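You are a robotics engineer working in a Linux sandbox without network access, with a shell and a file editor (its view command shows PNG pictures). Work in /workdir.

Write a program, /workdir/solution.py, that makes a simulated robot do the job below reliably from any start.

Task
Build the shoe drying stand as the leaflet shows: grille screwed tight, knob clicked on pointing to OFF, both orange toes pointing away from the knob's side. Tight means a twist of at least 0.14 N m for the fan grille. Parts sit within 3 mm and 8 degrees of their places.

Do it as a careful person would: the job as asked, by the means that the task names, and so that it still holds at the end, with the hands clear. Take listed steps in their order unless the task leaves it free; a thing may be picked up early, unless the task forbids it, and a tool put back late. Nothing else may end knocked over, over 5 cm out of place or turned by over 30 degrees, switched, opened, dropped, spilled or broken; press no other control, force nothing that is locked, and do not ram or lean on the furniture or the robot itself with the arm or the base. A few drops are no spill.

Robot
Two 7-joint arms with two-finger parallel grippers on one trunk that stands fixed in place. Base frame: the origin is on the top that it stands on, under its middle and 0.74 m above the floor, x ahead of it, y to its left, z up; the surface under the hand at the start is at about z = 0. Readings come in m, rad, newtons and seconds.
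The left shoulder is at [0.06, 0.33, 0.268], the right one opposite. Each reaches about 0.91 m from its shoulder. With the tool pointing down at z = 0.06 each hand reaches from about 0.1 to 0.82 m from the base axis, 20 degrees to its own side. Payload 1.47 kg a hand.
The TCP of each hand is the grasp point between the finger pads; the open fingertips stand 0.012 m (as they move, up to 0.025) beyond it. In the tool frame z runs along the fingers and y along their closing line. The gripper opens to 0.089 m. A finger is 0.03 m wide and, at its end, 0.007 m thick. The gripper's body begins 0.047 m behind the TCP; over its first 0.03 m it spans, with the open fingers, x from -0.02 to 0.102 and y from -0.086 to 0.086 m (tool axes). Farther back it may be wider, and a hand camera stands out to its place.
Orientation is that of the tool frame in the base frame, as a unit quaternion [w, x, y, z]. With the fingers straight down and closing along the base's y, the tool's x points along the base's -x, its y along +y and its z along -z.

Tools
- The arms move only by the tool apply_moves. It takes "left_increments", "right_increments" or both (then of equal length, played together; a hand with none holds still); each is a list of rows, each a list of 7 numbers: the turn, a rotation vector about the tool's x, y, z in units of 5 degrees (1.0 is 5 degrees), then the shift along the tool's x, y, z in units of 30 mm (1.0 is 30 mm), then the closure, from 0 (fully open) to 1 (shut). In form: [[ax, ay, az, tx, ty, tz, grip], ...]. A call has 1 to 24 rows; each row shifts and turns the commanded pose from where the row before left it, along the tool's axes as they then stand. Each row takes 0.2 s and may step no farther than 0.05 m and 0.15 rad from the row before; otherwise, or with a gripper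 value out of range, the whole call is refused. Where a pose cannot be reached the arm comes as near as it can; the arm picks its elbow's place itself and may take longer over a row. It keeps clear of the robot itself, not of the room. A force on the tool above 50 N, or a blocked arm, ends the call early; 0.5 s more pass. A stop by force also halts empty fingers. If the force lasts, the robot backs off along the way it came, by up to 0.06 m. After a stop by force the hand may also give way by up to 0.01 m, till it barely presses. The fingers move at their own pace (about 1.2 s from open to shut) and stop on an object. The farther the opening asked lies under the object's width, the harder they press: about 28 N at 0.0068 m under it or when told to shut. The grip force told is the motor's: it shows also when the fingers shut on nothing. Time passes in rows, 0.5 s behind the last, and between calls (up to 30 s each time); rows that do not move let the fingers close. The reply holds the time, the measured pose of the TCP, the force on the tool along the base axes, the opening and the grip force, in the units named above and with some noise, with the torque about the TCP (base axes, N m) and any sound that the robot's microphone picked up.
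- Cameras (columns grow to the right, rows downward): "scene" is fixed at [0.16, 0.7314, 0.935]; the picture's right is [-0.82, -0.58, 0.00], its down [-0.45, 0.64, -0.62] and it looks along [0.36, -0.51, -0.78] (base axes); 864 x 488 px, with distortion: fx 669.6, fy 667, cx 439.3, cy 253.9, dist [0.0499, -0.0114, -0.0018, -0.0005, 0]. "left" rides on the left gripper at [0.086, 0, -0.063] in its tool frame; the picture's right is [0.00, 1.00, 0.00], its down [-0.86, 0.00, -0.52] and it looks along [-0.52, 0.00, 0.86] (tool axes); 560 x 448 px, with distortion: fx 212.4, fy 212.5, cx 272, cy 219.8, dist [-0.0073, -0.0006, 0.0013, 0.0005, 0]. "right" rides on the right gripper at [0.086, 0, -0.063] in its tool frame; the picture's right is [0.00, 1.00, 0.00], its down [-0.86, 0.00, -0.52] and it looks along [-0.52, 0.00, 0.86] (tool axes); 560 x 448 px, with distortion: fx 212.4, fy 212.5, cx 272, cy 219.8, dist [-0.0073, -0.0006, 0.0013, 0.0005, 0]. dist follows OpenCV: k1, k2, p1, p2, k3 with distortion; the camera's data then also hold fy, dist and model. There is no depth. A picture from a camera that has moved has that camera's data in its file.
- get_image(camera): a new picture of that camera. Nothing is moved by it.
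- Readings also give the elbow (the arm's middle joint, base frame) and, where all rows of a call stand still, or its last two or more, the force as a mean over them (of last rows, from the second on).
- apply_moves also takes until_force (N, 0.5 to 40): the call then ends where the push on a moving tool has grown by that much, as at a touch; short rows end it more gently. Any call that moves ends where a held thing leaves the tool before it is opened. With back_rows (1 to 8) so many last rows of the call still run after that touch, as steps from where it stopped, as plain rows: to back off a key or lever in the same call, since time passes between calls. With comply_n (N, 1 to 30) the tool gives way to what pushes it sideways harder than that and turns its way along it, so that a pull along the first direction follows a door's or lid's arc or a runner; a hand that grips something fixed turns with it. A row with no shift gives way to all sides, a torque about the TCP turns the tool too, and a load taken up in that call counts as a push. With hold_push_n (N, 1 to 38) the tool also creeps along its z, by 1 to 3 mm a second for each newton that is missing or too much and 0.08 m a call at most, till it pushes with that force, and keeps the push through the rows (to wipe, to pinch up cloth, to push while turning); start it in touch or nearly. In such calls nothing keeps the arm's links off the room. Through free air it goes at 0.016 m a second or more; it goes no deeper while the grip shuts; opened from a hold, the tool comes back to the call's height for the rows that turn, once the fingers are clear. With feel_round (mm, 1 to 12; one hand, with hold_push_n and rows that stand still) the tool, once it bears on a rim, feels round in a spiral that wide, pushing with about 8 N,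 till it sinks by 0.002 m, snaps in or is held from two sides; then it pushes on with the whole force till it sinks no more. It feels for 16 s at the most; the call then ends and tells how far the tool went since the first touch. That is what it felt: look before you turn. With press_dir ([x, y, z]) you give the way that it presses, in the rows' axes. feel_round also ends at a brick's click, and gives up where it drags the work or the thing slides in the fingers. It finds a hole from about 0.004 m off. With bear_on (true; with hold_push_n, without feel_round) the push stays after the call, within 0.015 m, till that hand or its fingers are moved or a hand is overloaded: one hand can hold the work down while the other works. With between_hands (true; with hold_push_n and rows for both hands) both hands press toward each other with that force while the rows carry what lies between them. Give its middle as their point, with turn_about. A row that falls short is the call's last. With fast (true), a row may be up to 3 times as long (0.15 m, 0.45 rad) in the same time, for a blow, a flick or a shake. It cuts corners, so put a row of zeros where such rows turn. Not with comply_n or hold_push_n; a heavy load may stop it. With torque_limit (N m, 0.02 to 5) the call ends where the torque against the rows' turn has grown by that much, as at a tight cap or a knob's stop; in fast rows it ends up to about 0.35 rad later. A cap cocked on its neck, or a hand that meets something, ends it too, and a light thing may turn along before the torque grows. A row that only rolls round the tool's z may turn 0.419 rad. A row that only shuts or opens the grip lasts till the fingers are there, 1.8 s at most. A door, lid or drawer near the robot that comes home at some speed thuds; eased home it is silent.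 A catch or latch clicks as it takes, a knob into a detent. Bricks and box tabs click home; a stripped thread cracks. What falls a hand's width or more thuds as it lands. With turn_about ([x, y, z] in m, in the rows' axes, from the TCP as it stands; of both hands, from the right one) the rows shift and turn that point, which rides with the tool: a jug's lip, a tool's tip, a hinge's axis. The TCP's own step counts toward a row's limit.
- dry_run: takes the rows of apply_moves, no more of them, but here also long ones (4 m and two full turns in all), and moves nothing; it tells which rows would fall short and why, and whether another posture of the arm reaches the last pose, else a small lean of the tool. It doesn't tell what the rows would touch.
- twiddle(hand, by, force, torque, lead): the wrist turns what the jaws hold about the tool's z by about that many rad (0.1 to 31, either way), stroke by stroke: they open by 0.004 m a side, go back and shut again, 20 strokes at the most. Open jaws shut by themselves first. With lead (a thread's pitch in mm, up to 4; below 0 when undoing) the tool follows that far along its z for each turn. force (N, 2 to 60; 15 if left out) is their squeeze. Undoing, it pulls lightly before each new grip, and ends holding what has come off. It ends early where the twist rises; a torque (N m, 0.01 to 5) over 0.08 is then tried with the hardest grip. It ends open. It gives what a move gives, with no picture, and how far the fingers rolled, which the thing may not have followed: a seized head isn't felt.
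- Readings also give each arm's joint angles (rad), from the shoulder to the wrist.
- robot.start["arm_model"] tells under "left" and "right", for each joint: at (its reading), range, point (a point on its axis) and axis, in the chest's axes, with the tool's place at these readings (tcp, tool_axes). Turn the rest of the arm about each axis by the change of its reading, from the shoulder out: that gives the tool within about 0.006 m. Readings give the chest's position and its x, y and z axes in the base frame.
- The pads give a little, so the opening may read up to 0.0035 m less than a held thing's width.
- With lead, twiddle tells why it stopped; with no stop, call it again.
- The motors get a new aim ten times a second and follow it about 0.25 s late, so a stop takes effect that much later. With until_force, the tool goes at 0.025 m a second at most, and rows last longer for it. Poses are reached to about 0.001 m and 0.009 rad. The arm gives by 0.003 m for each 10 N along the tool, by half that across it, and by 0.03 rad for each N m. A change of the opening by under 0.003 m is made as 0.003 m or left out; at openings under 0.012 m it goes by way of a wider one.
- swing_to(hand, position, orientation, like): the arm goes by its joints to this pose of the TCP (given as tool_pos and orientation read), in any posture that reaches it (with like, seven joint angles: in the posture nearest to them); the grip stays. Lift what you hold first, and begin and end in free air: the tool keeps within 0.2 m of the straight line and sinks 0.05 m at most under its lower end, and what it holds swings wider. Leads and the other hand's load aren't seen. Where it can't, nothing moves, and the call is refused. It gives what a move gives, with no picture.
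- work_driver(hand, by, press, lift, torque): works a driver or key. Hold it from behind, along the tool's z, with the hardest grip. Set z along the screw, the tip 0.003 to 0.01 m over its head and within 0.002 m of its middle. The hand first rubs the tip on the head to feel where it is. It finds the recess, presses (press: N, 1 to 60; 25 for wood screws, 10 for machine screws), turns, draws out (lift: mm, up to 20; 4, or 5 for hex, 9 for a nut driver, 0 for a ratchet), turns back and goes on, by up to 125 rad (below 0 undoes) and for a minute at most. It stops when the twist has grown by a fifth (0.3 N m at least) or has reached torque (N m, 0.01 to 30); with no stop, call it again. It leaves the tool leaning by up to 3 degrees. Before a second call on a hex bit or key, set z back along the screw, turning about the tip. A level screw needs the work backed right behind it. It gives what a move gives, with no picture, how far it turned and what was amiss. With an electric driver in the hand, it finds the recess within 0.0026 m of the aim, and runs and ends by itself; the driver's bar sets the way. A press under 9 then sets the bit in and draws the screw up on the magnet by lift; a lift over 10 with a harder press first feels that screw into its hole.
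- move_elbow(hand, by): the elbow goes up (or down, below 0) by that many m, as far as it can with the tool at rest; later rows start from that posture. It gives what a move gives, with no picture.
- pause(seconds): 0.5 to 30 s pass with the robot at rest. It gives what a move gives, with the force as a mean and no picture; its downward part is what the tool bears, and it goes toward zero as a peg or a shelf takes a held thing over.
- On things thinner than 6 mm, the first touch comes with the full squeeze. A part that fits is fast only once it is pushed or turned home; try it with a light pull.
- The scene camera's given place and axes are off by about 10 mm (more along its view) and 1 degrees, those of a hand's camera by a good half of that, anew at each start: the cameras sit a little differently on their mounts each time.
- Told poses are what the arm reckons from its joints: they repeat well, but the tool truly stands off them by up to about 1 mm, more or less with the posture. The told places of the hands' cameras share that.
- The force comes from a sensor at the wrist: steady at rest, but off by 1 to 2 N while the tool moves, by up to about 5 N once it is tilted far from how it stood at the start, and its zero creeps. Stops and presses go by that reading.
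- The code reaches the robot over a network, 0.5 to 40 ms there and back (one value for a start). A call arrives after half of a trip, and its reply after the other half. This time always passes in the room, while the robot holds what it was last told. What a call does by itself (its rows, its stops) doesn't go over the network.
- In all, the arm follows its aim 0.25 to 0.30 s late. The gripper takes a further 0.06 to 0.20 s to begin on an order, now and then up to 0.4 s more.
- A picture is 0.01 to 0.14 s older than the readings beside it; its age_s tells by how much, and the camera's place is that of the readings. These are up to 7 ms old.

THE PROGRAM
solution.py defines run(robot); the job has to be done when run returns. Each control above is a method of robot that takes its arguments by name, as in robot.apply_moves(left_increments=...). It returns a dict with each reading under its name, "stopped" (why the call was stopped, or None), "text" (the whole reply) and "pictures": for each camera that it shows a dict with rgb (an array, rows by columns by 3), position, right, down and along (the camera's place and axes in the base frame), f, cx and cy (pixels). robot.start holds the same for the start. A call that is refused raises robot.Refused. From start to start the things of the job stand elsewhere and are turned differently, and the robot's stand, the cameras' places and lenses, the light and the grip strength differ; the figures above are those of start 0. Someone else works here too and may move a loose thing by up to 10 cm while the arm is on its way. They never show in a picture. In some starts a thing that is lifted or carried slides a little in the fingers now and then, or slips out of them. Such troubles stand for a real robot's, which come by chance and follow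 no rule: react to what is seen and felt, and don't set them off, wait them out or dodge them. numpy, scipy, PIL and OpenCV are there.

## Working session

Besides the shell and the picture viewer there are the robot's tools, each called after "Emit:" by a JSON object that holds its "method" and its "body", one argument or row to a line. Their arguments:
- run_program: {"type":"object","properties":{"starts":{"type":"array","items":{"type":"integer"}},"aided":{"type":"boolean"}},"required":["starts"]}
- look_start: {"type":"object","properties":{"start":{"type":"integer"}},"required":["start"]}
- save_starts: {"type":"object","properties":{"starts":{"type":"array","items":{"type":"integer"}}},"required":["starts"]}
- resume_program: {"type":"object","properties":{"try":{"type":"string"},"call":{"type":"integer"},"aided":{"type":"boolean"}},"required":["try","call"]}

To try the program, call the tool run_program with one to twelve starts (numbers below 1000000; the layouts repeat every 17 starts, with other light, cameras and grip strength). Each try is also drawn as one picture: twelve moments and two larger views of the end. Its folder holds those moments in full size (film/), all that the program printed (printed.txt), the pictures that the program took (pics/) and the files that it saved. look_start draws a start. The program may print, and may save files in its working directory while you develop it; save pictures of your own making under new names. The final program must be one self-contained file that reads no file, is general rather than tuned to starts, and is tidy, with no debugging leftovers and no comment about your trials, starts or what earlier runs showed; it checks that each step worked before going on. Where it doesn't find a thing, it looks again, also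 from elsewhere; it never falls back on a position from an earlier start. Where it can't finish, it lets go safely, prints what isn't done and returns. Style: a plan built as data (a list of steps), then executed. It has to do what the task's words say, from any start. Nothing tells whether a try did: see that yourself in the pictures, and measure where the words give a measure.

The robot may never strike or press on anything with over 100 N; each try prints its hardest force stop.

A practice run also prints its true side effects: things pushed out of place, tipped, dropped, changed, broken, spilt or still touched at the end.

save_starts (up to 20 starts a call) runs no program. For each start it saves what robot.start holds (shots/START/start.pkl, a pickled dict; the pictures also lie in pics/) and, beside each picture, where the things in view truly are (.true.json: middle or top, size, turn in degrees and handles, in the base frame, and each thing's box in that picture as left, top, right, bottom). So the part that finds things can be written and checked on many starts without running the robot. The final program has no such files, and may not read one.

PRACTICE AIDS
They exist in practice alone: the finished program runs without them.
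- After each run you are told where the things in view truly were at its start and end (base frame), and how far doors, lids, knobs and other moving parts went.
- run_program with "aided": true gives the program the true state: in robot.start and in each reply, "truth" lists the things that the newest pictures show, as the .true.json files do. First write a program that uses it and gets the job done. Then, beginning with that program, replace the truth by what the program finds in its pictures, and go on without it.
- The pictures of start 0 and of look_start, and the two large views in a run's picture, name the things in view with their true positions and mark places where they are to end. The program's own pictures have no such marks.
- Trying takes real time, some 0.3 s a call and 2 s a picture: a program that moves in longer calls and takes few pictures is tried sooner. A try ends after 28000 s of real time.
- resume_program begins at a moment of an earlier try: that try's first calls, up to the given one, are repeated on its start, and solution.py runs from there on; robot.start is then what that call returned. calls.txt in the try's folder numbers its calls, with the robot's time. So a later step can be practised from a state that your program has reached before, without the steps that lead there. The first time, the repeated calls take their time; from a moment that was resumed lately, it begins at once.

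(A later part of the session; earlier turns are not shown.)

```bash
cd /workdir && cat src/a_geometry.py src/b_kit.py
```

```text
import collections
import contextlib
import functools
import itertools
from dataclasses import dataclass, field, replace

import cv2
import numpy as np
from scipy import ndimage
from scipy.spatial import ConvexHull
from scipy.spatial.transform import Rotation

MM = 0.001
HANDS = ("left", "right")


# ---------------------------------------------------------------- geometry

def frame(rotation=np.eye(3), place=(0, 0, 0)):
    pose = np.eye(4)
    pose[:3, :3], pose[:3, 3] = rotation, place
    return pose


def shift(x=0.0, y=0.0, z=0.0):
    return frame(place=(x, y, z))


def turn(axis, degrees):
    i = "xyz".index(axis)
    j, k = (i + 1) % 3, (i + 2) % 3
    pose = np.eye(4)
    pose[j, j] = pose[k, k] = np.cos(np.radians(degrees))
    pose[k, j] = np.sin(np.radians(degrees))
    pose[j, k] = -pose[k, j]
    return pose


def inverse(pose):
    return np.linalg.inv(pose)


def apply(pose, points):
    return np.asarray(points) @ pose[:3, :3].T + pose[:3, 3]


def spin(vectors):
    """Rotation matrices for rotation vectors."""
    vectors = np.array(vectors, float)
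    return Rotation.from_rotvec(vectors.reshape(-1, 3)).as_matrix().reshape(vectors.shape + (3,))


def from_step(step):
    """The pose made of a shift and a rotation vector (six numbers)."""
    return frame(spin(step[3:]), step[:3])


def to_step(pose):
    return np.r_[pose[:3, 3], Rotation.from_matrix(pose[:3, :3]).as_rotvec()]


def gap(a, b):
    """Distance (m) and angle (degrees) between two poses."""
    step = to_step(inverse(a) @ b)
    return np.linalg.norm(step[:3]), np.degrees(np.linalg.norm(step[3:]))


def blend(a, b, share):
    return a @ from_step(to_step(inverse(a) @ b) * share)


def heading(pose):
    return np.degrees(np.arctan2(pose[1, 0], pose[0, 0]))


def wrap(degrees, period=360):
    return (degrees + period / 2) % period - period / 2


def unit(vectors):
    return vectors / (np.linalg.norm(vectors, axis=-1, keepdims=True) + 1e-12)


def dot(a, b):
    return np.einsum("...i,...i->...", a, b)


def outline(half_x, half_y, radius, z, at=(0, 0), steps=4):
    """A level rectangle with round corners, counterclockwise."""
    points = []
    for corner, (sx, sy) in enumerate([(1, 1), (-1, 1), (-1, -1), (1, -1)]):
        for angle in (corner + np.linspace(0, 1, steps)) * np.pi / 2:
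            points.append((at[0] + sx * (half_x - radius) + radius * np.cos(angle),
                           at[1] + sy * (half_y - radius) + radius * np.sin(angle), z))
    return np.array(points)


def circle(radius, z, at=(0, 0), steps=32):
    angle = np.arange(steps) * 2 * np.pi / steps
    return np.c_[at[0] + radius * np.cos(angle), at[1] + radius * np.sin(angle), np.full(steps, z)]


def prism(half_x, half_y, radius, bottom, top, bevel, at=(0, 0)):
    """A block with round upright edges and a bevel round its top."""
    return np.vstack([outline(half_x, half_y, radius, bottom, at),
                      outline(half_x, half_y, radius, top - bevel, at),
                      outline(half_x - bevel, half_y - bevel, max(radius - bevel, radius / 4), top, at)])


def drum(radius, bottom, top, at=(0, 0), steps=32):
    return np.vstack([circle(radius, bottom, at, steps), circle(radius, top, at, steps)])


def block(xs, ys, zs):
    return np.array(list(itertools.product(xs, ys, zs)), float)


def slab(profile, half, bevel, axis):
    """A convex counterclockwise profile (across, up), drawn out along x or y, with bevelled rims."""
    profile = np.array(profile, float)
    along = unit(np.roll(profile, -1, 0) - profile)
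    inward = np.c_[-along[:, 1], along[:, 0]]
    before = np.roll(inward, 1, 0)
    inner = profile + bevel * (inward + before) / (1 + dot(inward, before))[:, None]
    layers = [(inner, -half), (profile, bevel - half), (profile, half - bevel), (inner, half)]
    points = np.vstack([np.c_[np.full(len(rim), offset), rim] for rim, offset in layers])
    return points if axis == "x" else points[:, [1, 0, 2]]


class Shape:
    """A union of convex solids with marks on it, given in mm.

    A mark is a flat loop of points with the dark side on its left, seen from outside,
    and a sign: 1 if the loop is dark within, -1 if it is light within.
    """

    def __init__(self, solids, marks=()):
        self.solids = [np.asarray(solid, float) * MM for solid in solids]
        loops = [np.asarray(loop, float) * MM for loop, _ in marks]
        self.points = np.vstack(self.solids + loops)
        self.middles = np.array([(solid.min(0) + solid.max(0)) / 2 for solid in self.solids])
        self.radii = np.array([np.linalg.norm(solid - middle, axis=1).max()
                               for solid, middle in zip(self.solids, self.middles)])
        self.middle = (self.points.min(0) + self.points.max(0)) / 2
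        self.radius = np.linalg.norm(self.points - self.middle, axis=1).max()
        self.planes, edges, first = [], [], 0
        for number, solid in enumerate(self.solids):
            hull = ConvexHull(solid)
            self.planes.append(np.unique(hull.equations.round(6) + 0.0, axis=0))
            for face, corner in np.ndindex(hull.neighbors.shape):
                other = hull.neighbors[face, corner]
                one, two = hull.equations[face, :3], hull.equations[other, :3]
                if face < other and one @ two < 1 - 1e-9:
                    ends = np.delete(hull.simplices[face], corner) + first
                    edges.append((ends, one, two, unit(one + two), number))
            first += len(solid)
        for loop, (_, sign) in zip(loops, marks):
            following = np.roll(loop, -1, 0)
            normal = unit(np.cross(loop, following).sum(0))
            for i, along in enumerate(unit(following - loop)):
                ends = np.array([i, (i + 1) % len(loop)]) + first
                edges.append((ends, normal, -normal, sign * np.cross(along, normal), -1))
            first += len(loop)
        self.ends, self.face, self.other_face, self.outward, self.owner = map(np.array, zip(*edges))

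    def cloud(self):
        """Points all over the surface, closer together on small solids."""
        points = []
        for solid, radius in zip(self.solids, self.radii):
            spacing = np.clip(radius / 7, 0.004, 0.012)
            for corners in solid[ConvexHull(solid).simplices]:
                count = int(np.ptp(corners, axis=0).max() / spacing) + 1
                shares = np.array([(i, j, count - i - j) for i in range(count + 1) for j in range(count + 1 - i)])
                points.append(shares @ corners / count)
        points = np.vstack(points)
        return points[np.unique((points / 0.003).round(), axis=0, return_index=True)[1]]

    def inner(self):
        """A few points that lie a little under the surface."""
        points = self.cloud[np.random.default_rng(0).choice(len(self.cloud), 60)]
        return points + unit(self.middle - points) * (0.003 + self.radius / 25)

    def distance(self, points):
        """A lower bound on the distance of each point from the shape; below zero within it."""
        return np.min([(points @ planes[:, :3].T + planes[:, 3]).max(1) for planes in self.planes], axis=0)

    def hits(self, eyes, rays, swell=0.0):
        """Where each ray enters each solid, in lengths of the ray (inf for a miss)."""
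        eyes, rays = np.broadcast_arrays(eyes, rays)
        result = np.full((len(self.solids), len(rays)), np.inf)
        to_middles = self.middles[:, None] - eyes
        ahead = np.maximum(dot(to_middles, unit(rays)), 0)
        near = dot(to_middles, to_middles) - ahead ** 2 < (self.radii[:, None] + swell) ** 2
        for number in np.flatnonzero(near.any(1)):
            normals, offsets = self.planes[number][:, :3].T, self.planes[number][:, 3]
            rate = rays[near[number]] @ normals + 1e-12
            at = (swell - eyes[near[number]] @ normals - offsets) / rate
            enter = np.where(rate < 0, at, 0).max(1)
            leave = np.where(rate > 0, at, np.inf).min(1)
            result[number, near[number]] = np.where(enter < leave, enter, np.inf)
        return result


# ---------------------------------------------------------------- the kit (sizes in mm)

@dataclass(eq=False)
class Kind:
    """A kind of thing. Its frame has its origin under the middle of its foot."""
    name: str
    shape: Shape
    colour: str = None
    period: int = 360       # the turn after which it is the same again; 0 if it is round
    pinches: tuple = ()     # (closing axes, point between the pads, width); the first is the one for mounting
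    topples: tuple = ()     # turns into the other poses in which it can lie, the easiest to right first
    spots: tuple = ()       # (point, colour) where it shows another colour

    @property
    def round(self):
        return self.pinches[0][0] == "round"

    def turns(self):
        """The turns about its axis after which it has the same outline."""
        return np.array([turn("z", angle) for angle in range(0, 360, 3 if self.round else self.period)])

    def rests(self):
        """Its poses on a level top, the upright one first."""
        turns = [np.eye(4)] + [turn(*topple) for topple in self.topples]
        return [shift(z=-apply(pose, np.vstack(self.shape.solids))[:, 2].min()) @ pose for pose in turns]


@dataclass(eq=False)
class Thing:
    kind: Kind
    pose: np.ndarray
    lost: bool = False

    @property
    def middle(self):
        return apply(self.pose, self.kind.shape.middle)

    @property
    def top(self):
        return apply(self.pose, self.kind.shape.points)[:, 2].max()

    @property
    def upright(self):
        return self.pose[2, 2] > 0.98


@dataclass(eq=False)
class Seat:
    """Where a part belongs, in the base's frame."""
    name: str
    kind: Kind
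    place: tuple
    entry: float            # how far above its place the part meets the seat
    proud: float = 0        # how far above its place it stands till it is screwed or clicked home
    on: "Seat" = None

    def pose(self, base):
        return base.pose @ shift(*np.array(self.place) * MM)


DECK = 52
REAR, FRONT = [(-62, 46), (62, 46)], [(-130, -40), (130, -40)]
HOUSING, SLOT, SHAFT = (0, -32), (-72, -36), (70, -45)


def base_shape():
    solids = [prism(160, 80, 7, 0, DECK, 4), drum(27, DECK, 78, HOUSING), prism(9.9, 28.8, 1, DECK, 72.7, 0.3, SLOT),
              drum(3, DECK, 63.7, SHAFT, 12)] + [prism(13, 13, 4, DECK, 68.6, 2.2, at) for at in REAR + FRONT]
    marks = [(outline(9.6, 9.6, 2, 68.6, at), 1) for at in REAR + FRONT]
    marks += [(circle(23.2, 78, HOUSING), 1), (circle(2.5, 74.4, HOUSING, 12), -1), (circle(2.7, 63.7, SHAFT, 12), -1),
              (outline(9.9, 28.8, 0.3, 72.7, SLOT, 2), -1), (outline(7.9, 26.8, 0.3, 72.7, SLOT, 2), 1)]
    return Shape(solids, marks)


def duct_shape(body):
    spigot = np.vstack([outline(13.4, 13.4, 4.5, body), outline(13.4, 13.4, 4.5, body + 14.3),
                        outline(11.6, 11.6, 2.7, body + 16.8)])
    return Shape([prism(17.1, 17.1, 5, 0, body, 0.1), spigot], [(outline(9.6, 9.6, 3, body + 16.8), 1)])


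def nozzle_shape():
    toe = [(-17, 26), (16.6, 26), (45.6, 46.5), (40.8, 58.2), (-6.1, 57.8), (-16.2, 45.1)]
    return Shape([prism(17.2, 17.2, 5.5, 0, 26, 0.7), slab(toe, 17, 1.9, "x")],
                 [(outline(11, 1.5, 0.2, 58.4, (0, 5.5 + 8 * i), 2), 1) for i in range(4)])


def both_faces(across, up, half, axis):
    """A dark upright rectangle on two opposite faces."""
    loop = np.array([(half, across[i], up[j]) for i, j in [(0, 0), (1, 0), (1, 1), (0, 1)]], float)
    return [(apply(turn("z", angle + (90 if axis == "y" else 0)), loop), 1) for angle in (0, 180)]


def paddle_shape():
    edge = [(15.7, 26), (25.5, 50.2), (18, 73.5), (9.6, 80)]
    blade = slab(edge + [(-x, z) for x, z in edge[::-1]], 8, 1.6, "y")
    slots = [mark for x in (-10, 0, 10) for mark in both_faces((x - 1.5, x + 1.5), (41.5, 66.5), 8, "y")]
    return Shape([prism(17, 17, 5.5, 0, 24.4, 0.7), blade], slots)


def bore(radius):
    """A dark hole in the underside. It is all that tells the two ends of some parts apart, so it counts thrice."""
    return [(circle(radius, 0, steps=12)[::-1], 1)] * 3


def fan_shape():
    return Shape([drum(21.9, 0, 1.4), drum(20.2, 1.4, 14), drum(7.1, 14, 34.2)],
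                 [(circle(3.1, 34.2, steps=12), 1), (circle(7.1, 34.2), -1), *bore(3.1)])


def grille_shape():
    rings = [(circle(26.5 - 3 * i, 22.3), (-1) ** i) for i in range(6)]
    return Shape([drum(30.1, 0, 22.2)], rings + [(circle(27, 0)[::-1], 1)])


def knob_shape():
    pointer = outline(1.3, 4.8, 0.1, 18.35, (0, 7.3), 2), -1
    return Shape([np.vstack([drum(14, 0, 16.9), circle(12.9, 18)])], [pointer, *bore(3.3)])


def filter_shape():
    return Shape([prism(6, 25.3, 2, 0, 46, 1.5)], both_faces((-20.4, 20.4), (13.6, 32.3), 6, "x"))


def leaflet_shape():
    lean = turn("x", 62)
    sheet = apply(lean, block((-210, 210), (0, 300), (-2, 0)))
    return Shape([sheet], [(apply(lean, outline(64, 32, 0.1, 0, (100, 44), 2)), 1)])


def fingertip(opening):
    """How far the fingertips stand beyond the TCP."""
    return np.sqrt(55 ** 2 - (opening / 2 - 9) ** 2) - 30


@functools.lru_cache(maxsize=None)
def hand_shape(opening):
    """The gripper with its linkage and wrist, in the tool's frame."""
    y, tip = opening / 2, fingertip(opening)
    solids = [block((-20, 20), (-56, 56), (-47, -150)), block((-60, 38), (-45, 45), (-100, -160)),
              drum(46, -290, -160, steps=12)]
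    for side in (1, -1):
        solids += [block((-15, 15), (side * y, side * (y + 7)), (tip, tip - 10)),
                   block((-16, 16), (side * y, side * (y + 13)), (tip - 7, tip - 42)),
                   np.vstack([block((-12, 12), (side * (y + 1), side * (y + 18)), (tip - 38,)),
                              block((-12, 12), (side * (y + 26),), (tip - 50,)),
                              block((-12, 12), (side * 10, side * (y + 42)), (tip - 70, tip - 78))])]
    return Shape(solids)


def duct(name, body, colour, *more_pinches):
    return Kind(name, duct_shape(body), colour, 90,
                pinches=[("xy", (0, 0, body - 12), 34), ("xy", (0, 0, 16), 34), *more_pinches],
                topples=[("x", 90), ("x", 180)], spots=[((0, 0, body + 16), "black")])


BASE = Kind("base", base_shape(), "black", pinches=[("round", (*HOUSING, 68), 53)])
BARE_DECK = Kind("deck", Shape([block((-154, 154), (-74, 74), (DECK - 1, DECK))]))
FITTINGS = Kind("fittings on the deck", Shape([solid / MM for solid in BASE.shape.solids[1:]]))
LEAFLET = Kind("leaflet", leaflet_shape(), spots=[
    (apply(turn("x", 62), (x, y, 0)), colour) for x, y, colour in
    [(75, 68, "orange"), (125, 68, "orange"), (49, 28, "blue"), (152, 28, "blue"), (50, 58, "black"),
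     (100, 60, "black"), (150, 58, "black"), (15, 45, "light"), (185, 45, "light"), (150, 92, "light")]])
WALL = Kind("wall behind the leaflet", Shape([block((-1500, 1500), (275, 700), (0, 900))]))
ROOM_TO_WORK = Kind("room to work", Shape([drum(140, 0, 10, steps=16)]))
COLUMN = Kind("column of the robot", Shape([drum(65, 0, 900, steps=16)]))

FAN = Kind("fan wheel", fan_shape(), "pale", 0, pinches=[("round", (0, 0, 33), 14), ("round", (0, 0, 14), 41)],
           topples=[("x", 90), ("x", 127)], spots=[((4, 0, 34), "white"), ((-4, 0, 34), "white")])
GRILLE = Kind("grille", grille_shape(), "grey", 0, topples=[("x", 90), ("x", 180)],
              pinches=[("round", (0, 0, 17), 60), ("round", (0, 0, 7), 60), ("z", (0, 0, 11), 22)])
KNOB = Kind("knob", knob_shape(), "orange", topples=[("x", 90), ("x", 180)],
            pinches=[("round", (0, 0, 16), 28), ("round", (0, 0, 5), 28), ("z", (0, 0, 9), 18)])
FILTER = Kind("filter", filter_shape(), "green", 180, topples=[("y", 90), ("x", 90)],
              pinches=[("x", (0, 0, 38), 12), ("y", (0, 0, 32), 50), ("z", (0, 0, 23), 46)])
LONG_DUCT = duct("long duct", 80, "grey")
SHORT_DUCT = duct("short duct", 55, "white", ("z", (0, 0, 36), 72))
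NOZZLE = Kind("nozzle", nozzle_shape(), "orange",
              pinches=[("x", (0, 3, 37), 34), ("y", (0, 14, 45), 62), ("y", (0, 0, 12), 34)],
              topples=[("x", -58.4), ("x", 92.4), ("y", 90), ("y", -90), ("x", 128.5), ("x", 180)])
PADDLE = Kind("paddle", paddle_shape(), "blue", 180,
              pinches=[("y", (0, 0, 57), 16), ("x", (0, 0, 48), 50), ("xy", (0, 0, 12), 34)],
              topples=[("x", 99.5), ("y", 80.5), ("x", 180)])
PARTS = {NOZZLE: 2, PADDLE: 2, FILTER: 1, KNOB: 1, LONG_DUCT: 4, GRILLE: 1, SHORT_DUCT: 2, FAN: 1}

FAN_SEAT = Seat("fan wheel", FAN, (*HOUSING, DECK), entry=24)
GRILLE_SEAT = Seat("grille", GRILLE, (*HOUSING, 71), entry=7, proud=6)
KNOB_SEAT = Seat("knob", KNOB, (*SHAFT, DECK), entry=13, proud=1.2)
FILTER_SEAT = Seat("filter", FILTER, (*SLOT, DECK), entry=21)
REAR_SEATS = [Seat("rear long duct", LONG_DUCT, (*at, DECK), entry=16) for at in REAR]
FRONT_SEATS = [Seat("front long duct", LONG_DUCT, (*at, DECK), entry=16) for at in FRONT]
SHORT_SEATS = [Seat("short duct", SHORT_DUCT, (*seat.place[:2], DECK + 80), entry=16, on=seat) for seat in REAR_SEATS]
NOZZLE_SEATS = [Seat("nozzle", NOZZLE, (*seat.place[:2], DECK + 135), entry=16, on=seat) for seat in SHORT_SEATS]
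PADDLE_SEATS = [Seat("paddle", PADDLE, (*seat.place[:2], DECK + 80), entry=16, on=seat) for seat in FRONT_SEATS]
SEATS = [FAN_SEAT, GRILLE_SEAT, KNOB_SEAT, FILTER_SEAT,
         *REAR_SEATS, *FRONT_SEATS, *SHORT_SEATS, *NOZZLE_SEATS, *PADDLE_SEATS]
```

```bash
cd /workdir && cat src/c_arm.py
```

```text
# ---------------------------------------------------------------- moving an arm

FULL_OPENING = 0.0889
STRETCH = 0.640
FLIP = turn("x", 180)
RADIUS, AZIMUTH, HEIGHT, ROLL = 0, 1, 2, 5


class Trouble(Exception):
    """Something did not go as planned; the step has to be planned anew from what is seen."""


class Arm:
    """One arm. Its ways are laid out in polar form about its shoulder:
    radius, azimuth, height, two angles of lean, and the roll of the camera away from outward.
    """

    def __init__(self, robot, hand, readings):
        self.robot, self.hand, self.readings = robot, hand, readings
        self.side = 1 if hand == "left" else -1
        chest = frame(np.array(readings["chest axes"]).T, readings["chest position"])
        self.shoulder = apply(chest, readings["arm_model"][hand]["point"][1])
        x, y, z = apply(inverse(self.pose), readings["pictures"][hand]["position"]) / MM
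        self.camera_shape = Shape([np.vstack([block((x - 22, x + 32), (y - 24, y + 24), (z + 19, z - 40)),
                                              block((30,), (-15, 15), (-110, -150))])])
        self.closure = 0.0
        self.sounds = ""

    @property
    def pose(self):
        w, x, y, z = self.readings[self.hand + "_orientation"]
        return frame(Rotation.from_quat([x, y, z, w]).as_matrix(), self.readings[self.hand + "_tool_pos"])

    @property
    def opening(self):
        return self.readings[self.hand + "_opening"]

    @property
    def joints(self):
        return self.readings[self.hand + "_joint angles"]

    @property
    def wound_up(self):
        """Whether the work has twisted the upper arm far, or bent the wrist over backward."""
        return abs(self.joints[0]) > 2.2 or abs(self.joints[2]) > 1.3 or self.joints[5] < 0.2

    @property
    def here(self):
        """The present pose in polar form, with the roll wound as the wrist is."""
        polar = self.polar(self.pose)
        wrist = self.side * np.degrees(self.joints[6])
        polar[ROLL] = wrist + wrap(polar[ROLL] - wrist)
        return polar

    def cloud(self, opening):
        """Points all over the hand and its camera, in the tool's frame."""
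        return np.vstack([hand_shape(round(opening / MM)).cloud, self.camera_shape.cloud])

    def polar(self, poses):
        x, y = np.moveaxis(poses[..., :2, 3] - self.shoulder[:2], -1, 0)
        azimuth = np.arctan2(y, x)
        local = spin(-azimuth[..., None] * [0, 0, 1]) @ poses[..., :3, :3] @ FLIP[:3, :3]
        up = local[..., 2]
        lean = unit(np.cross([0, 0, 1], up)) * np.arccos(np.clip(up[..., 2:], -1, 1))
        rest = spin(-lean) @ local
        roll = np.arctan2(rest[..., 1, 0], rest[..., 0, 0])
        return np.stack([np.hypot(x, y), np.degrees(azimuth), poses[..., 2, 3],
                         np.degrees(lean[..., 0]), np.degrees(lean[..., 1]), np.degrees(roll)], -1)

    def poses(self, polar):
        angle = np.radians(polar)
        result = np.zeros(polar.shape[:-1] + (4, 4))
        result[..., :3, :3] = (spin(angle[..., [AZIMUTH]] * [0, 0, 1]) @ spin(angle[..., 3:] * [1, 1, 0])
                               @ spin(angle[..., [ROLL]] * [0, 0, 1]) @ FLIP[:3, :3])
        result[..., 0, 3] = self.shoulder[0] + polar[..., RADIUS] * np.cos(angle[..., AZIMUTH])
        result[..., 1, 3] = self.shoulder[1] + polar[..., RADIUS] * np.sin(angle[..., AZIMUTH])
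        result[..., 2, 3], result[..., 3, 3] = polar[..., HEIGHT], 1
        return result

    @staticmethod
    def wrist_offset(polar):
        """From the TCP to the wrist's centre: outward, sideways, up."""
        up = spin(np.radians(polar[..., 3:]) * [1, 1, 0])[..., 2]
        return 0.247 * up + 0.076 * unit(up * up[..., :1] - [1, 0, 0])

    def forearm(self, polar):
        """Points along the lowest line that the underside of forearm and wrist can take."""
        wrist = self.wrist_offset(polar) + polar[:, [RADIUS, RADIUS, HEIGHT]] * [1, 0, 1]
        elbow = np.array([0.16, 0, self.shoulder[2] + 0.03])
        line = wrist[:, None] + (elbow - wrist)[:, None] * np.linspace(0, 0.7, 14)[:, None]
        up = spin(np.radians(polar[:, 3:]) * [1, 1, 0])[..., 2]
        hanging = wrist - self.wrist_offset(polar) + 0.247 * up + 0.076 * (up * up[:, 2:] - [0, 0, 1])
        line = np.hstack([line, hanging[:, None]])
        girth = [(0, -0.06), (0.04, -0.045), (-0.04, -0.045), (0.085, -0.015), (-0.085, -0.015)]
        points = np.hstack([line + (0, across, down) for across, down in girth])
        return points @ spin(-np.radians(polar[:, [AZIMUTH]]) * [0, 0, 1]) + self.shoulder * [1, 1, 0]

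    def radius_range(self, polar):
        """The least and the greatest radius at which this height and lean can be had."""
        out, across, up = np.moveaxis(self.wrist_offset(polar), -1, 0)
        rise = polar[..., HEIGHT] + up - self.shoulder[2]
        return 0.14 - out, np.sqrt(np.maximum(STRETCH ** 2 - across ** 2 - rise ** 2, 0)) - out

    def within_reach(self, polar, rise=0.0):
        result = np.array(polar, float)
        result[..., HEIGHT] += rise
        result[..., RADIUS] = np.clip(result[..., RADIUS], *self.radius_range(result))
        return result

    def leg(self, start, end, step=0.04):
        """Polar waypoints from start to end, each no more than a row from the one before."""
        fine = self.within_reach(np.linspace(start, end, 41))
        poses = self.poses(fine)
        moved = np.linalg.norm(np.diff(poses[:, :3, 3], axis=0), axis=1)
        turned = np.linalg.norm(np.diff(poses[:, :3, :3], axis=0), axis=(1, 2)) / np.sqrt(2)
        rows = np.r_[0, np.cumsum(np.maximum(moved / step, turned / 0.125) + 1e-6)]
        marks = np.linspace(0, rows[-1], int(np.ceil(rows[-1])) + 1)[1:]
        return np.stack([np.interp(marks, rows, column) for column in fine.T], -1)

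    def command(self, control, **arguments):
        reply = getattr(self.robot, control)(**arguments)
        self.readings.update(reply)
        self.sounds += "".join(line for line in reply["text"].splitlines() if line.startswith("heard"))
        return reply

    def rows(self, poses):
        steps = [to_step(inverse(a) @ b) for a, b in zip([self.pose, *poses], poses)]
        return [np.r_[np.degrees(step[3:]) / 5, step[:3] / 0.03, self.closure].tolist() for step in steps]

    def play(self, rows, **options):
        return self.command("apply_moves", **{self.hand + "_increments": rows}, **options)

    def stand(self, count, **options):
        return self.play([[0.0] * 6 + [self.closure]] * count, **options)

    def push(self, force, count):
        """Push along the fingers for so many rows, giving way sideways; then take the push off again."""
        self.stand(count, hold_push_n=force, comply_n=2)
        self.stand(5, hold_push_n=1, comply_n=2)

    def is_at(self, pose):
        distance, angle = gap(self.pose, pose)
        return distance < 0.006 and angle < 1.4

    def follow(self, waypoints, **options):
        """Move through free air; being stopped or falling short is trouble."""
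        for part in np.array_split(self.poses(waypoints), -(-len(waypoints) // 24)):
            reply = self.play(self.rows(list(part)), **options)
            stopped = reply["stopped"]
            if not (stopped or "leant" in reply["text"] or self.is_at(part[-1])) and gap(self.pose, part[-1])[0] < 0.02:
                stopped = self.go(part[-1], **options)["stopped"]
            if stopped or not self.is_at(part[-1]):
                raise Trouble(f"the {self.hand} arm {(stopped or 'fell short').split(';')[0]}")

    def could_follow(self, legs):
        """Ask the robot whether it could take these legs one after the other."""
        marks = np.vstack([leg[::-8][::-1] for leg in legs])[-24:]
        reply = self.robot.dry_run(**{self.hand + "_increments": self.rows(list(self.poses(marks)))})
        return "fall short" not in reply["text"]

    def go(self, target, step=0.02, **options):
        """A short straight move."""
        start = self.pose
        distance, angle = gap(start, target)
        count = min(int(max(distance / step, angle / 7)) + 1, 24)
        return self.play(self.rows([blend(start, target, (i + 1) / count) for i in range(count)]), **options)

    def swing(self, polar):
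        """Go by the joints to an upright pose, into the posture that has the elbow on top."""
        pose, angle = self.poses(polar), np.radians(polar) * self.side
        self.command("swing_to", hand=self.hand, position=pose[:3, 3].tolist(),
                     orientation=np.roll(Rotation.from_matrix(pose[:3, :3]).as_quat(), 1).tolist(),
                     like=[-angle[AZIMUTH], 0, 0, 1.7, 0, 1.5, angle[ROLL]])

    def set_opening(self, width):
        self.closure = float(np.clip(1 - width / FULL_OPENING, 0, 1))
        return self.stand(1)
```

```bash
cd /workdir && cat src/g_watch.py src/e_room.py
```

```text
# ---------------------------------------------------------------- keeping track of things

LEEWAY = 0.008          # by how much a thing seen from aside may seem to have moved
IN_SEAT = np.array([0.001, 0.001, 0.01, 0, 0, 0.4])
SURVEY = [(0.40, -25, 0.34, -150), (0.40, -15, 0.34, -90), (0.38, -15, 0.34, -10), (0.40, -35, 0.34, 60),
          (0.44, -35, 0.34, 145), (0.56, -35, 0.33, 100), (0.56, -30, 0.33, -140)]     # for the left arm
PARKED, AHEAD, AT_REST = (0.3, 65, 0.36), (0.46, -10, 0.38), (0.3, 5, 0.4)


class Watcher:
    """Moves the arms about, takes pictures and keeps the scene up to date."""

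    def __init__(self, robot):
        readings = dict(robot.start)
        self.arms = [Arm(robot, hand, readings) for hand in HANDS]
        self.cameras = {arm: Camera() for arm in self.arms}
        self.scene = Scene(self.arms)
        self.troubles = Trouble, robot.Refused
        self.hold = None        # how a thing is held just now
        self.suspect = None     # a place that has to be looked at before the work goes on
        self.vouched = set()    # things that one picture missed, but that were then found unmoved

    def way(self, arm, start, goal, hold):
        cloud = hold.cloud if hold else arm.cloud(arm.opening)
        legs = route(arm, start, goal, cloud, Relief(self.scene.obstacles(hold and hold.thing)))
        if legs is None:
            raise Trouble(f"no free way for the {arm.hand} arm")
        return legs

    def steer(self, arm, goal, may_unwind=True):
        """Go to a polar pose. If the shoulder comes to its end on the way, go back, unwind and set out anew."""
        for leg in self.way(arm, arm.here, goal, self.hold if self.hold and self.hold.arm is arm else None):
            start = arm.here
            try:
                arm.follow(leg)
            except Trouble as trouble:
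                if not (may_unwind and abs(arm.joints[0]) > 3 and "fell short" in str(trouble)):
                    raise
                arm.follow(arm.leg(arm.here, start))
                self.unwind(arm)
                return self.steer(arm, goal, may_unwind=False)

    @staticmethod
    def station(arm, radius, azimuth, height):
        return np.array([radius, arm.side * azimuth, height, 0, 0, np.clip(arm.here[ROLL], -120, 120)])

    def unwind(self, arm):
        """Go up high, and there swing into the plain posture."""
        with contextlib.suppress(*self.troubles):
            self.steer(arm, arm.within_reach(arm.here, AHEAD[HEIGHT] - arm.here[HEIGHT]), may_unwind=False)
            if arm.joints[5] > 0.2:
                self.steer(arm, self.station(arm, *AHEAD), may_unwind=False)
        tallest = max(part.top for part in self.scene.parts if not (self.hold and self.hold.thing is part))
        with contextlib.suppress(*self.troubles):
            if arm.here[HEIGHT] > tallest + (0.125 if self.hold else 0.07):
                arm.swing(self.station(arm, *AHEAD))

    def park(self, arm):
        if gap(arm.pose, arm.poses(self.station(arm, *PARKED)))[0] > 0.02:
            if arm.wound_up:
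                self.unwind(arm)
            self.steer(arm, self.station(arm, *PARKED))

    def make_room_for(self, arm):
        for other in self.arms:
            if other is not arm:
                self.park(other)
        if arm.wound_up:
            self.unwind(arm)

    def look(self, arm):
        return View(arm.command("get_image", camera=arm.hand)["pictures"][arm.hand], arm, self.cameras[arm])

    def look_from(self, arm, stations):
        """A picture from each station, or from as near to it as the arm gets."""
        self.make_room_for(arm)
        views = []
        for station in stations:
            with contextlib.suppress(Trouble):
                self.steer(arm, station)
            views.append(self.look(arm))
        return views

    def look_at(self, place, height=0.2):
        """Pictures of a place from all round."""
        arm = min(self.arms, key=lambda arm: upright_at(arm, place)[RADIUS])
        rolls = np.array([-135, -45, 45, 135]) * (1 if arm.here[ROLL] < 0 else -1)
        stations = upright_at(arm, place * [1, 1, 0] + [0, 0, height]) + np.outer(rolls, np.eye(6)[ROLL])
        stations[:, [RADIUS, AZIMUTH]] = stations[:, [RADIUS, AZIMUTH]].clip([0.28, -80], [1, 80])
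        relief = Relief(self.scene.obstacles())
        for _ in range(7):
            cramped = relief.margins_kept(arm, stations, arm.cloud(arm.opening)) < len(MARGINS)
            stations = arm.within_reach(stations, 0.025 * cramped)
        return self.look_from(arm, stations)

    def survey(self):
        """Pictures of the whole table with both cameras."""
        views = []
        for arm in self.arms:
            new = self.look_from(arm, [np.array([radius, arm.side * azimuth, height, 0, 0, arm.side * roll])
                                       for radius, azimuth, height, roll in SURVEY])
            self.cameras[arm].table_colour = np.median([view.rgb[:220:4, ::4] for view in new], axis=(0, 1, 2))
            views += new
        return views

    def refit(self, thing, start, views, others, close):
        """The pose fitted from a start, and the share of the edges borne out, or None if too few of them show.
        The base's long sides fit even when it is shifted, so from close by its deck's fittings are judged too."""
        pieces = self.scene.assembly() if thing is self.scene.base else [thing]
        body = [Thing(piece.kind, start @ inverse(thing.pose) @ piece.pose) for piece in pieces]
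        fit(body, views, body + others, (8, 6, 4, 3, 2) if views else (), pivot=shift(*body[0].middle))
        results = []
        for above, allowance in [(-np.inf, 0), ((DECK + 4) * MM, 0.1)][:2 if thing is self.scene.base and close else 1]:
            shares, counts = np.transpose([support(piece, views, body + others, above) for piece in body])
            if counts.sum() > 10 + 40 * len(views):
                results.append(shares @ counts / counts.sum() + allowance)
        return body[0].pose, min(results, default=None)

    def review(self, things, views, leeway=0.0):
        """Fit the things anew where the pictures show them well, but ignore shifts within the leeway.
        Those that are not there count as lost."""
        scene, close = self.scene, len(views) == 1
        for thing in things:
            others = scene.known(thing, *scene.seated.values()) if thing is scene.base else scene.known(thing)
            shown = best_views(thing, views, others, 5)
            pose, share = self.refit(thing, thing.pose, shown, others, close)
            if share is None:
                continue
            if share < 0.5:
                trial, (offsets, blurs) = Thing(thing.kind, thing.pose), shifts_to_try(thing, shown, 0.1)
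                slide(trial, shown, blurs, others, offsets)
                other_pose, other_share = self.refit(thing, trial.pose, shown, others, close)
                if (other_share or 0) > share + 0.15:
                    pose, share = other_pose, other_share
            moved = gap(thing.pose, pose)[0]
            if share < (0.42 if thing.lost else 0.27) or (close and moved > 0.012):
                thing.lost = thing.lost or thing not in self.vouched
            elif moved >= leeway or thing.lost:
                scene.move(thing, pose)

    def review_near(self, place, view, aim=None):
        """Make sure that all round a place still stands as it is known; the thing aimed at is located anew."""
        near = [part for part in self.scene.loose if np.linalg.norm((part.middle - place)[:2]) < 0.16
                and not (self.hold and self.hold.thing is part)]
        if beside(self.scene.base.pose, place) < 0.12:
            near.insert(0, self.scene.base)
        for thing in near:
            self.review([thing], [view], leeway=0 if thing is aim else LEEWAY)
        for thing in near:
            if thing.lost:
                self.suspect = thing.middle
                raise Trouble(f"the {thing.kind.name} is not where it was")

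    def find_base(self, views, calibrate):
        seed = Volume(views, [], WORK_AREA, 0.008).likely_poses(BASE, 1)[0][1]
        trial = settle(Thing(BASE, seed), views, [])[0]
        fit([trial], views, [], (12, 10, 8, 6, 4), calibrate=calibrate)
        trial = settle(trial, views, [])[0]
        fit([trial], views, [], (6, 4, 3, 2.5), calibrate=calibrate)
        if support(trial, views, [])[0] > 0.35:
            self.scene.move(self.scene.base, trial.pose)

    def find_standing(self, kinds, views):
        for kind in kinds:
            lost = [thing for thing in self.scene.lost if thing.kind is kind]
            for thing, found in zip(lost, search(kind, len(lost), views, self.scene.known()) if lost else []):
                self.scene.move(thing, found.pose)

    def find_seated(self, views):
        """Note the parts that have ended up in a seat after all."""
        scene = self.scene
        for seat, part in itertools.product(SEATS, scene.parts):
            free = seat not in scene.seated and part not in scene.seated.values() and seat.kind is part.kind
            near = part.upright and np.linalg.norm((part.pose - seat.pose(scene.base))[:2, 3]) < 0.01
            if free and near and (seat.on is None or seat.on in scene.seated):
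                before = part.pose, part.lost
                if self.gauge(part, seat, views) < (seat.proud + 3) * MM:
                    scene.seated[seat] = part
                else:
                    part.pose, part.lost = before

    def get_bearings(self):
        """Find everything for the first time, and learn from it how the cameras sit on the hands."""
        scene, views = self.scene, self.survey()
        self.find_base(views, calibrate=True)
        if scene.base.lost:
            raise Trouble("the base is not to be seen")
        for _ in range(2):
            self.find_standing([LEAFLET, *PARTS], views)
            fit(scene.known(scene.leaflet), views, scene.known(), (3, 2.5, 2), calibrate=True)
        scene.map_table(views)

    def update_base(self, views):
        self.review([self.scene.base], views, LEEWAY)
        if self.scene.base.lost:
            self.find_base(views, calibrate=False)
        self.find_standing([LEAFLET], views)
        return not self.scene.base.lost

    def update(self, views):
        """Bring the scene up to date from close pictures."""
        scene, doubted = self.scene, {thing: thing.pose for thing in self.scene.lost}
        if self.update_base(views):
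            self.review(scene.loose, views, LEEWAY)
            self.find_seated(views)
            for part in scene.parts:
                pose = Rummage(part.kind, views, scene).find(part) if part.lost else None
                if pose is not None:
                    scene.move(part, pose)
                    self.find_seated(views)
        self.vouched |= {thing for thing, pose in doubted.items() if gap(pose, thing.pose)[0] < 0.004 and not thing.lost}

    def likely_places(self):
        """Where to look for what is lost: where a survey shows something unaccounted for, then all over."""
        views = self.survey()
        if self.update_base(views):
            for part in self.scene.parts:
                places = Rummage(part.kind, views, self.scene).patches() if part.lost else []
                yield from (place for place in places if part.lost)
        yield from block((0.2, 0.45, 0.7), (0.4, 0.13, -0.13, -0.4), [0])

    def take_stock(self):
        """Know where everything is, looking first where the last trouble arose."""
        scene = self.scene
        if scene.table is None:
            self.get_bearings()
        if self.suspect is not None:
            for part in scene.loose:
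                part.lost = np.linalg.norm(part.middle - self.suspect) < 0.01
            self.update(self.look_at(self.suspect))
            self.suspect = None
        places = self.likely_places()
        while scene.lost:
            place = next(places, None)
            if place is None:
                raise Trouble(f"the {scene.lost[0].kind.name} is not to be seen")
            self.update(self.look_at(place))

    def gauge(self, part, seat, views):
        """Find how a part sits in its seat; tell by how much it stands too high, or inf if it is not rightly in."""
        home, others = seat.pose(self.scene.base), self.scene.known(part)
        lowest = home @ turn("z", heading(inverse(home) @ part.pose))
        trials = [Thing(part.kind, shift(z=height * MM) @ lowest) for height in np.linspace(0, seat.entry, 4)]
        for trial in trials:
            fit([trial], views, others, (6, 5, 4, 3, 3, 2), doubt=IN_SEAT)
        shares = [support(trial, views, others)[0] for trial in trials]
        part.pose, part.lost = trials[np.argmax(shares)].pose, max(shares) < 0.3
        error = inverse(home) @ part.pose
        askew = not part.kind.round and abs(wrap(heading(error), part.kind.period)) > 7
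        return np.inf if part.lost or askew or np.hypot(*error[:2, 3]) > 0.004 else error[2, 3]


# ---------------------------------------------------------------- what stands where

CELL, CORNER, CELLS = 0.0025, np.array([-0.3, -1.0]), np.array([600, 800])
MARGINS = np.array([0.003, 0.006, 0.010, 0.015, 0.022])


def cell_of(points):
    cells = ((points[..., :2] - CORNER) / CELL).round().astype(int).clip(0, CELLS - 1)
    return cells[..., 0], cells[..., 1]


@functools.lru_cache(maxsize=200)
def heights_of(kind, pose):
    """The patch of the map that a thing covers, and its heights there, widened by each of the margins."""
    pose = np.reshape(pose, (4, 4))
    points = apply(pose, kind.shape.points)
    patch = tuple(map(slice, cell_of(points.min(0) - 0.03), cell_of(points.max(0) + 0.03)))
    i, j = np.mgrid[patch]
    eyes = np.c_[CORNER + np.c_[i.ravel(), j.ravel()] * CELL, np.ones(i.size)]
    depths = kind.shape.hits(apply(inverse(pose), eyes), -pose[2, :3]).min(0, initial=2)
    heights = (1 - depths).reshape(i.shape).astype(np.float32)
    distances = np.hypot(*np.ogrid[-10:11, -10:11]) * CELL
    return patch, np.dstack([cv2.dilate(heights, (distances < margin + CELL / 4).astype(np.uint8)) + float(margin)
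                             for margin in MARGINS])


class Relief:
    """A map of the heights that a hand has to stay above."""

    def __init__(self, things):
        self.heights = np.full((*CELLS, len(MARGINS)), 0.002, np.float32)
        for thing in things:
            patch, heights = heights_of(thing.kind, tuple(thing.pose.ravel()))
            np.maximum(self.heights[patch], heights, out=self.heights[patch])

    def margins_kept(self, arm, polar, cloud):
        """For each pose, how many of the margins the forearm and a cloud on the tool keep."""
        result = []
        for part in np.array_split(polar, len(polar) // 100 + 1):
            tools = arm.poses(part)
            points = np.hstack([cloud @ tools[:, :3, :3].swapaxes(1, 2) + tools[:, None, :3, 3], arm.forearm(part)])
            result.append((points[..., 2:] > self.heights[cell_of(points)]).all(1).sum(1))
        return np.concatenate(result)


class Scene:
    """The things on the table as they were last seen, and how far the work has come."""

    def __init__(self, arms):
        self.base, self.leaflet = Thing(BASE, shift(z=-1), lost=True), Thing(LEAFLET, shift(z=-1), lost=True)
        self.parts = [Thing(kind, shift(z=-1), lost=True) for kind, count in PARTS.items() for _ in range(count)]
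        self.robot = [Thing(COLUMN, np.eye(4))] + [Thing(COLUMN, shift(*arm.shoulder[:2])) for arm in arms]
        self.seated, self.fastened = {}, set()
        self.table = None

    @property
    def things(self):
        return [self.base, self.leaflet, *self.parts]

    @property
    def lost(self):
        return [thing for thing in self.things if thing.lost]

    @property
    def loose(self):
        return [part for part in self.parts if not part.lost and part not in self.seated.values()]

    def known(self, *but):
        return [thing for thing in self.things if not thing.lost and thing not in but]

    def obstacles(self, *but):
        fixed = [self.base, self.leaflet, Thing(WALL, self.leaflet.pose), *self.robot]
        return [thing for thing in fixed + [part for part in self.parts if not part.lost] if thing not in but]

    def assembly(self):
        """The base and what is seated on it, each just where it belongs."""
        return [Thing(BASE, self.base.pose)] + [
            Thing(seat.kind, seat.pose(self.base) @ shift(z=0 if seat in self.fastened else seat.proud * MM))
            for seat in self.seated]

    def move(self, thing, pose):
        """Note a new pose; what is seated goes along with the base."""
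        if thing is self.base:
            for part in self.seated.values():
                part.pose = pose @ inverse(thing.pose) @ part.pose
        thing.pose, thing.lost = pose, False

    def unseat(self, seat):
        """Note that a part, and all that is stacked on it, has to be mounted anew."""
        del self.seated[seat]
        self.fastened.discard(seat)
        for other in [other for other in self.seated if other.on is seat]:
            self.unseat(other)

    def map_table(self, views):
        """Note where there is table: between the things, and wherever its colour shows."""
        seen = Volume(views, self.known(), (CORNER, CORNER + CELLS * CELL), 4 * CELL).layer(0, "table")
        self.table = (cv2.resize(seen.astype(np.float32), CELLS[::-1]) > 0.8).astype(np.uint8)
        feet = np.vstack([apply(thing.pose, thing.kind.shape.points) for thing in self.known(self.leaflet)])
        among = cv2.fillConvexPoly(np.zeros_like(self.table), cv2.convexHull(np.column_stack(cell_of(feet)[::-1])), 1)
        beyond = cv2.distanceTransform(1 - among, cv2.DIST_L2, 5) * CELL
        self.table = (ndimage.binary_fill_holes(self.table | (beyond < 0.02)) & (beyond < 0.25)).astype(np.uint8)
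```

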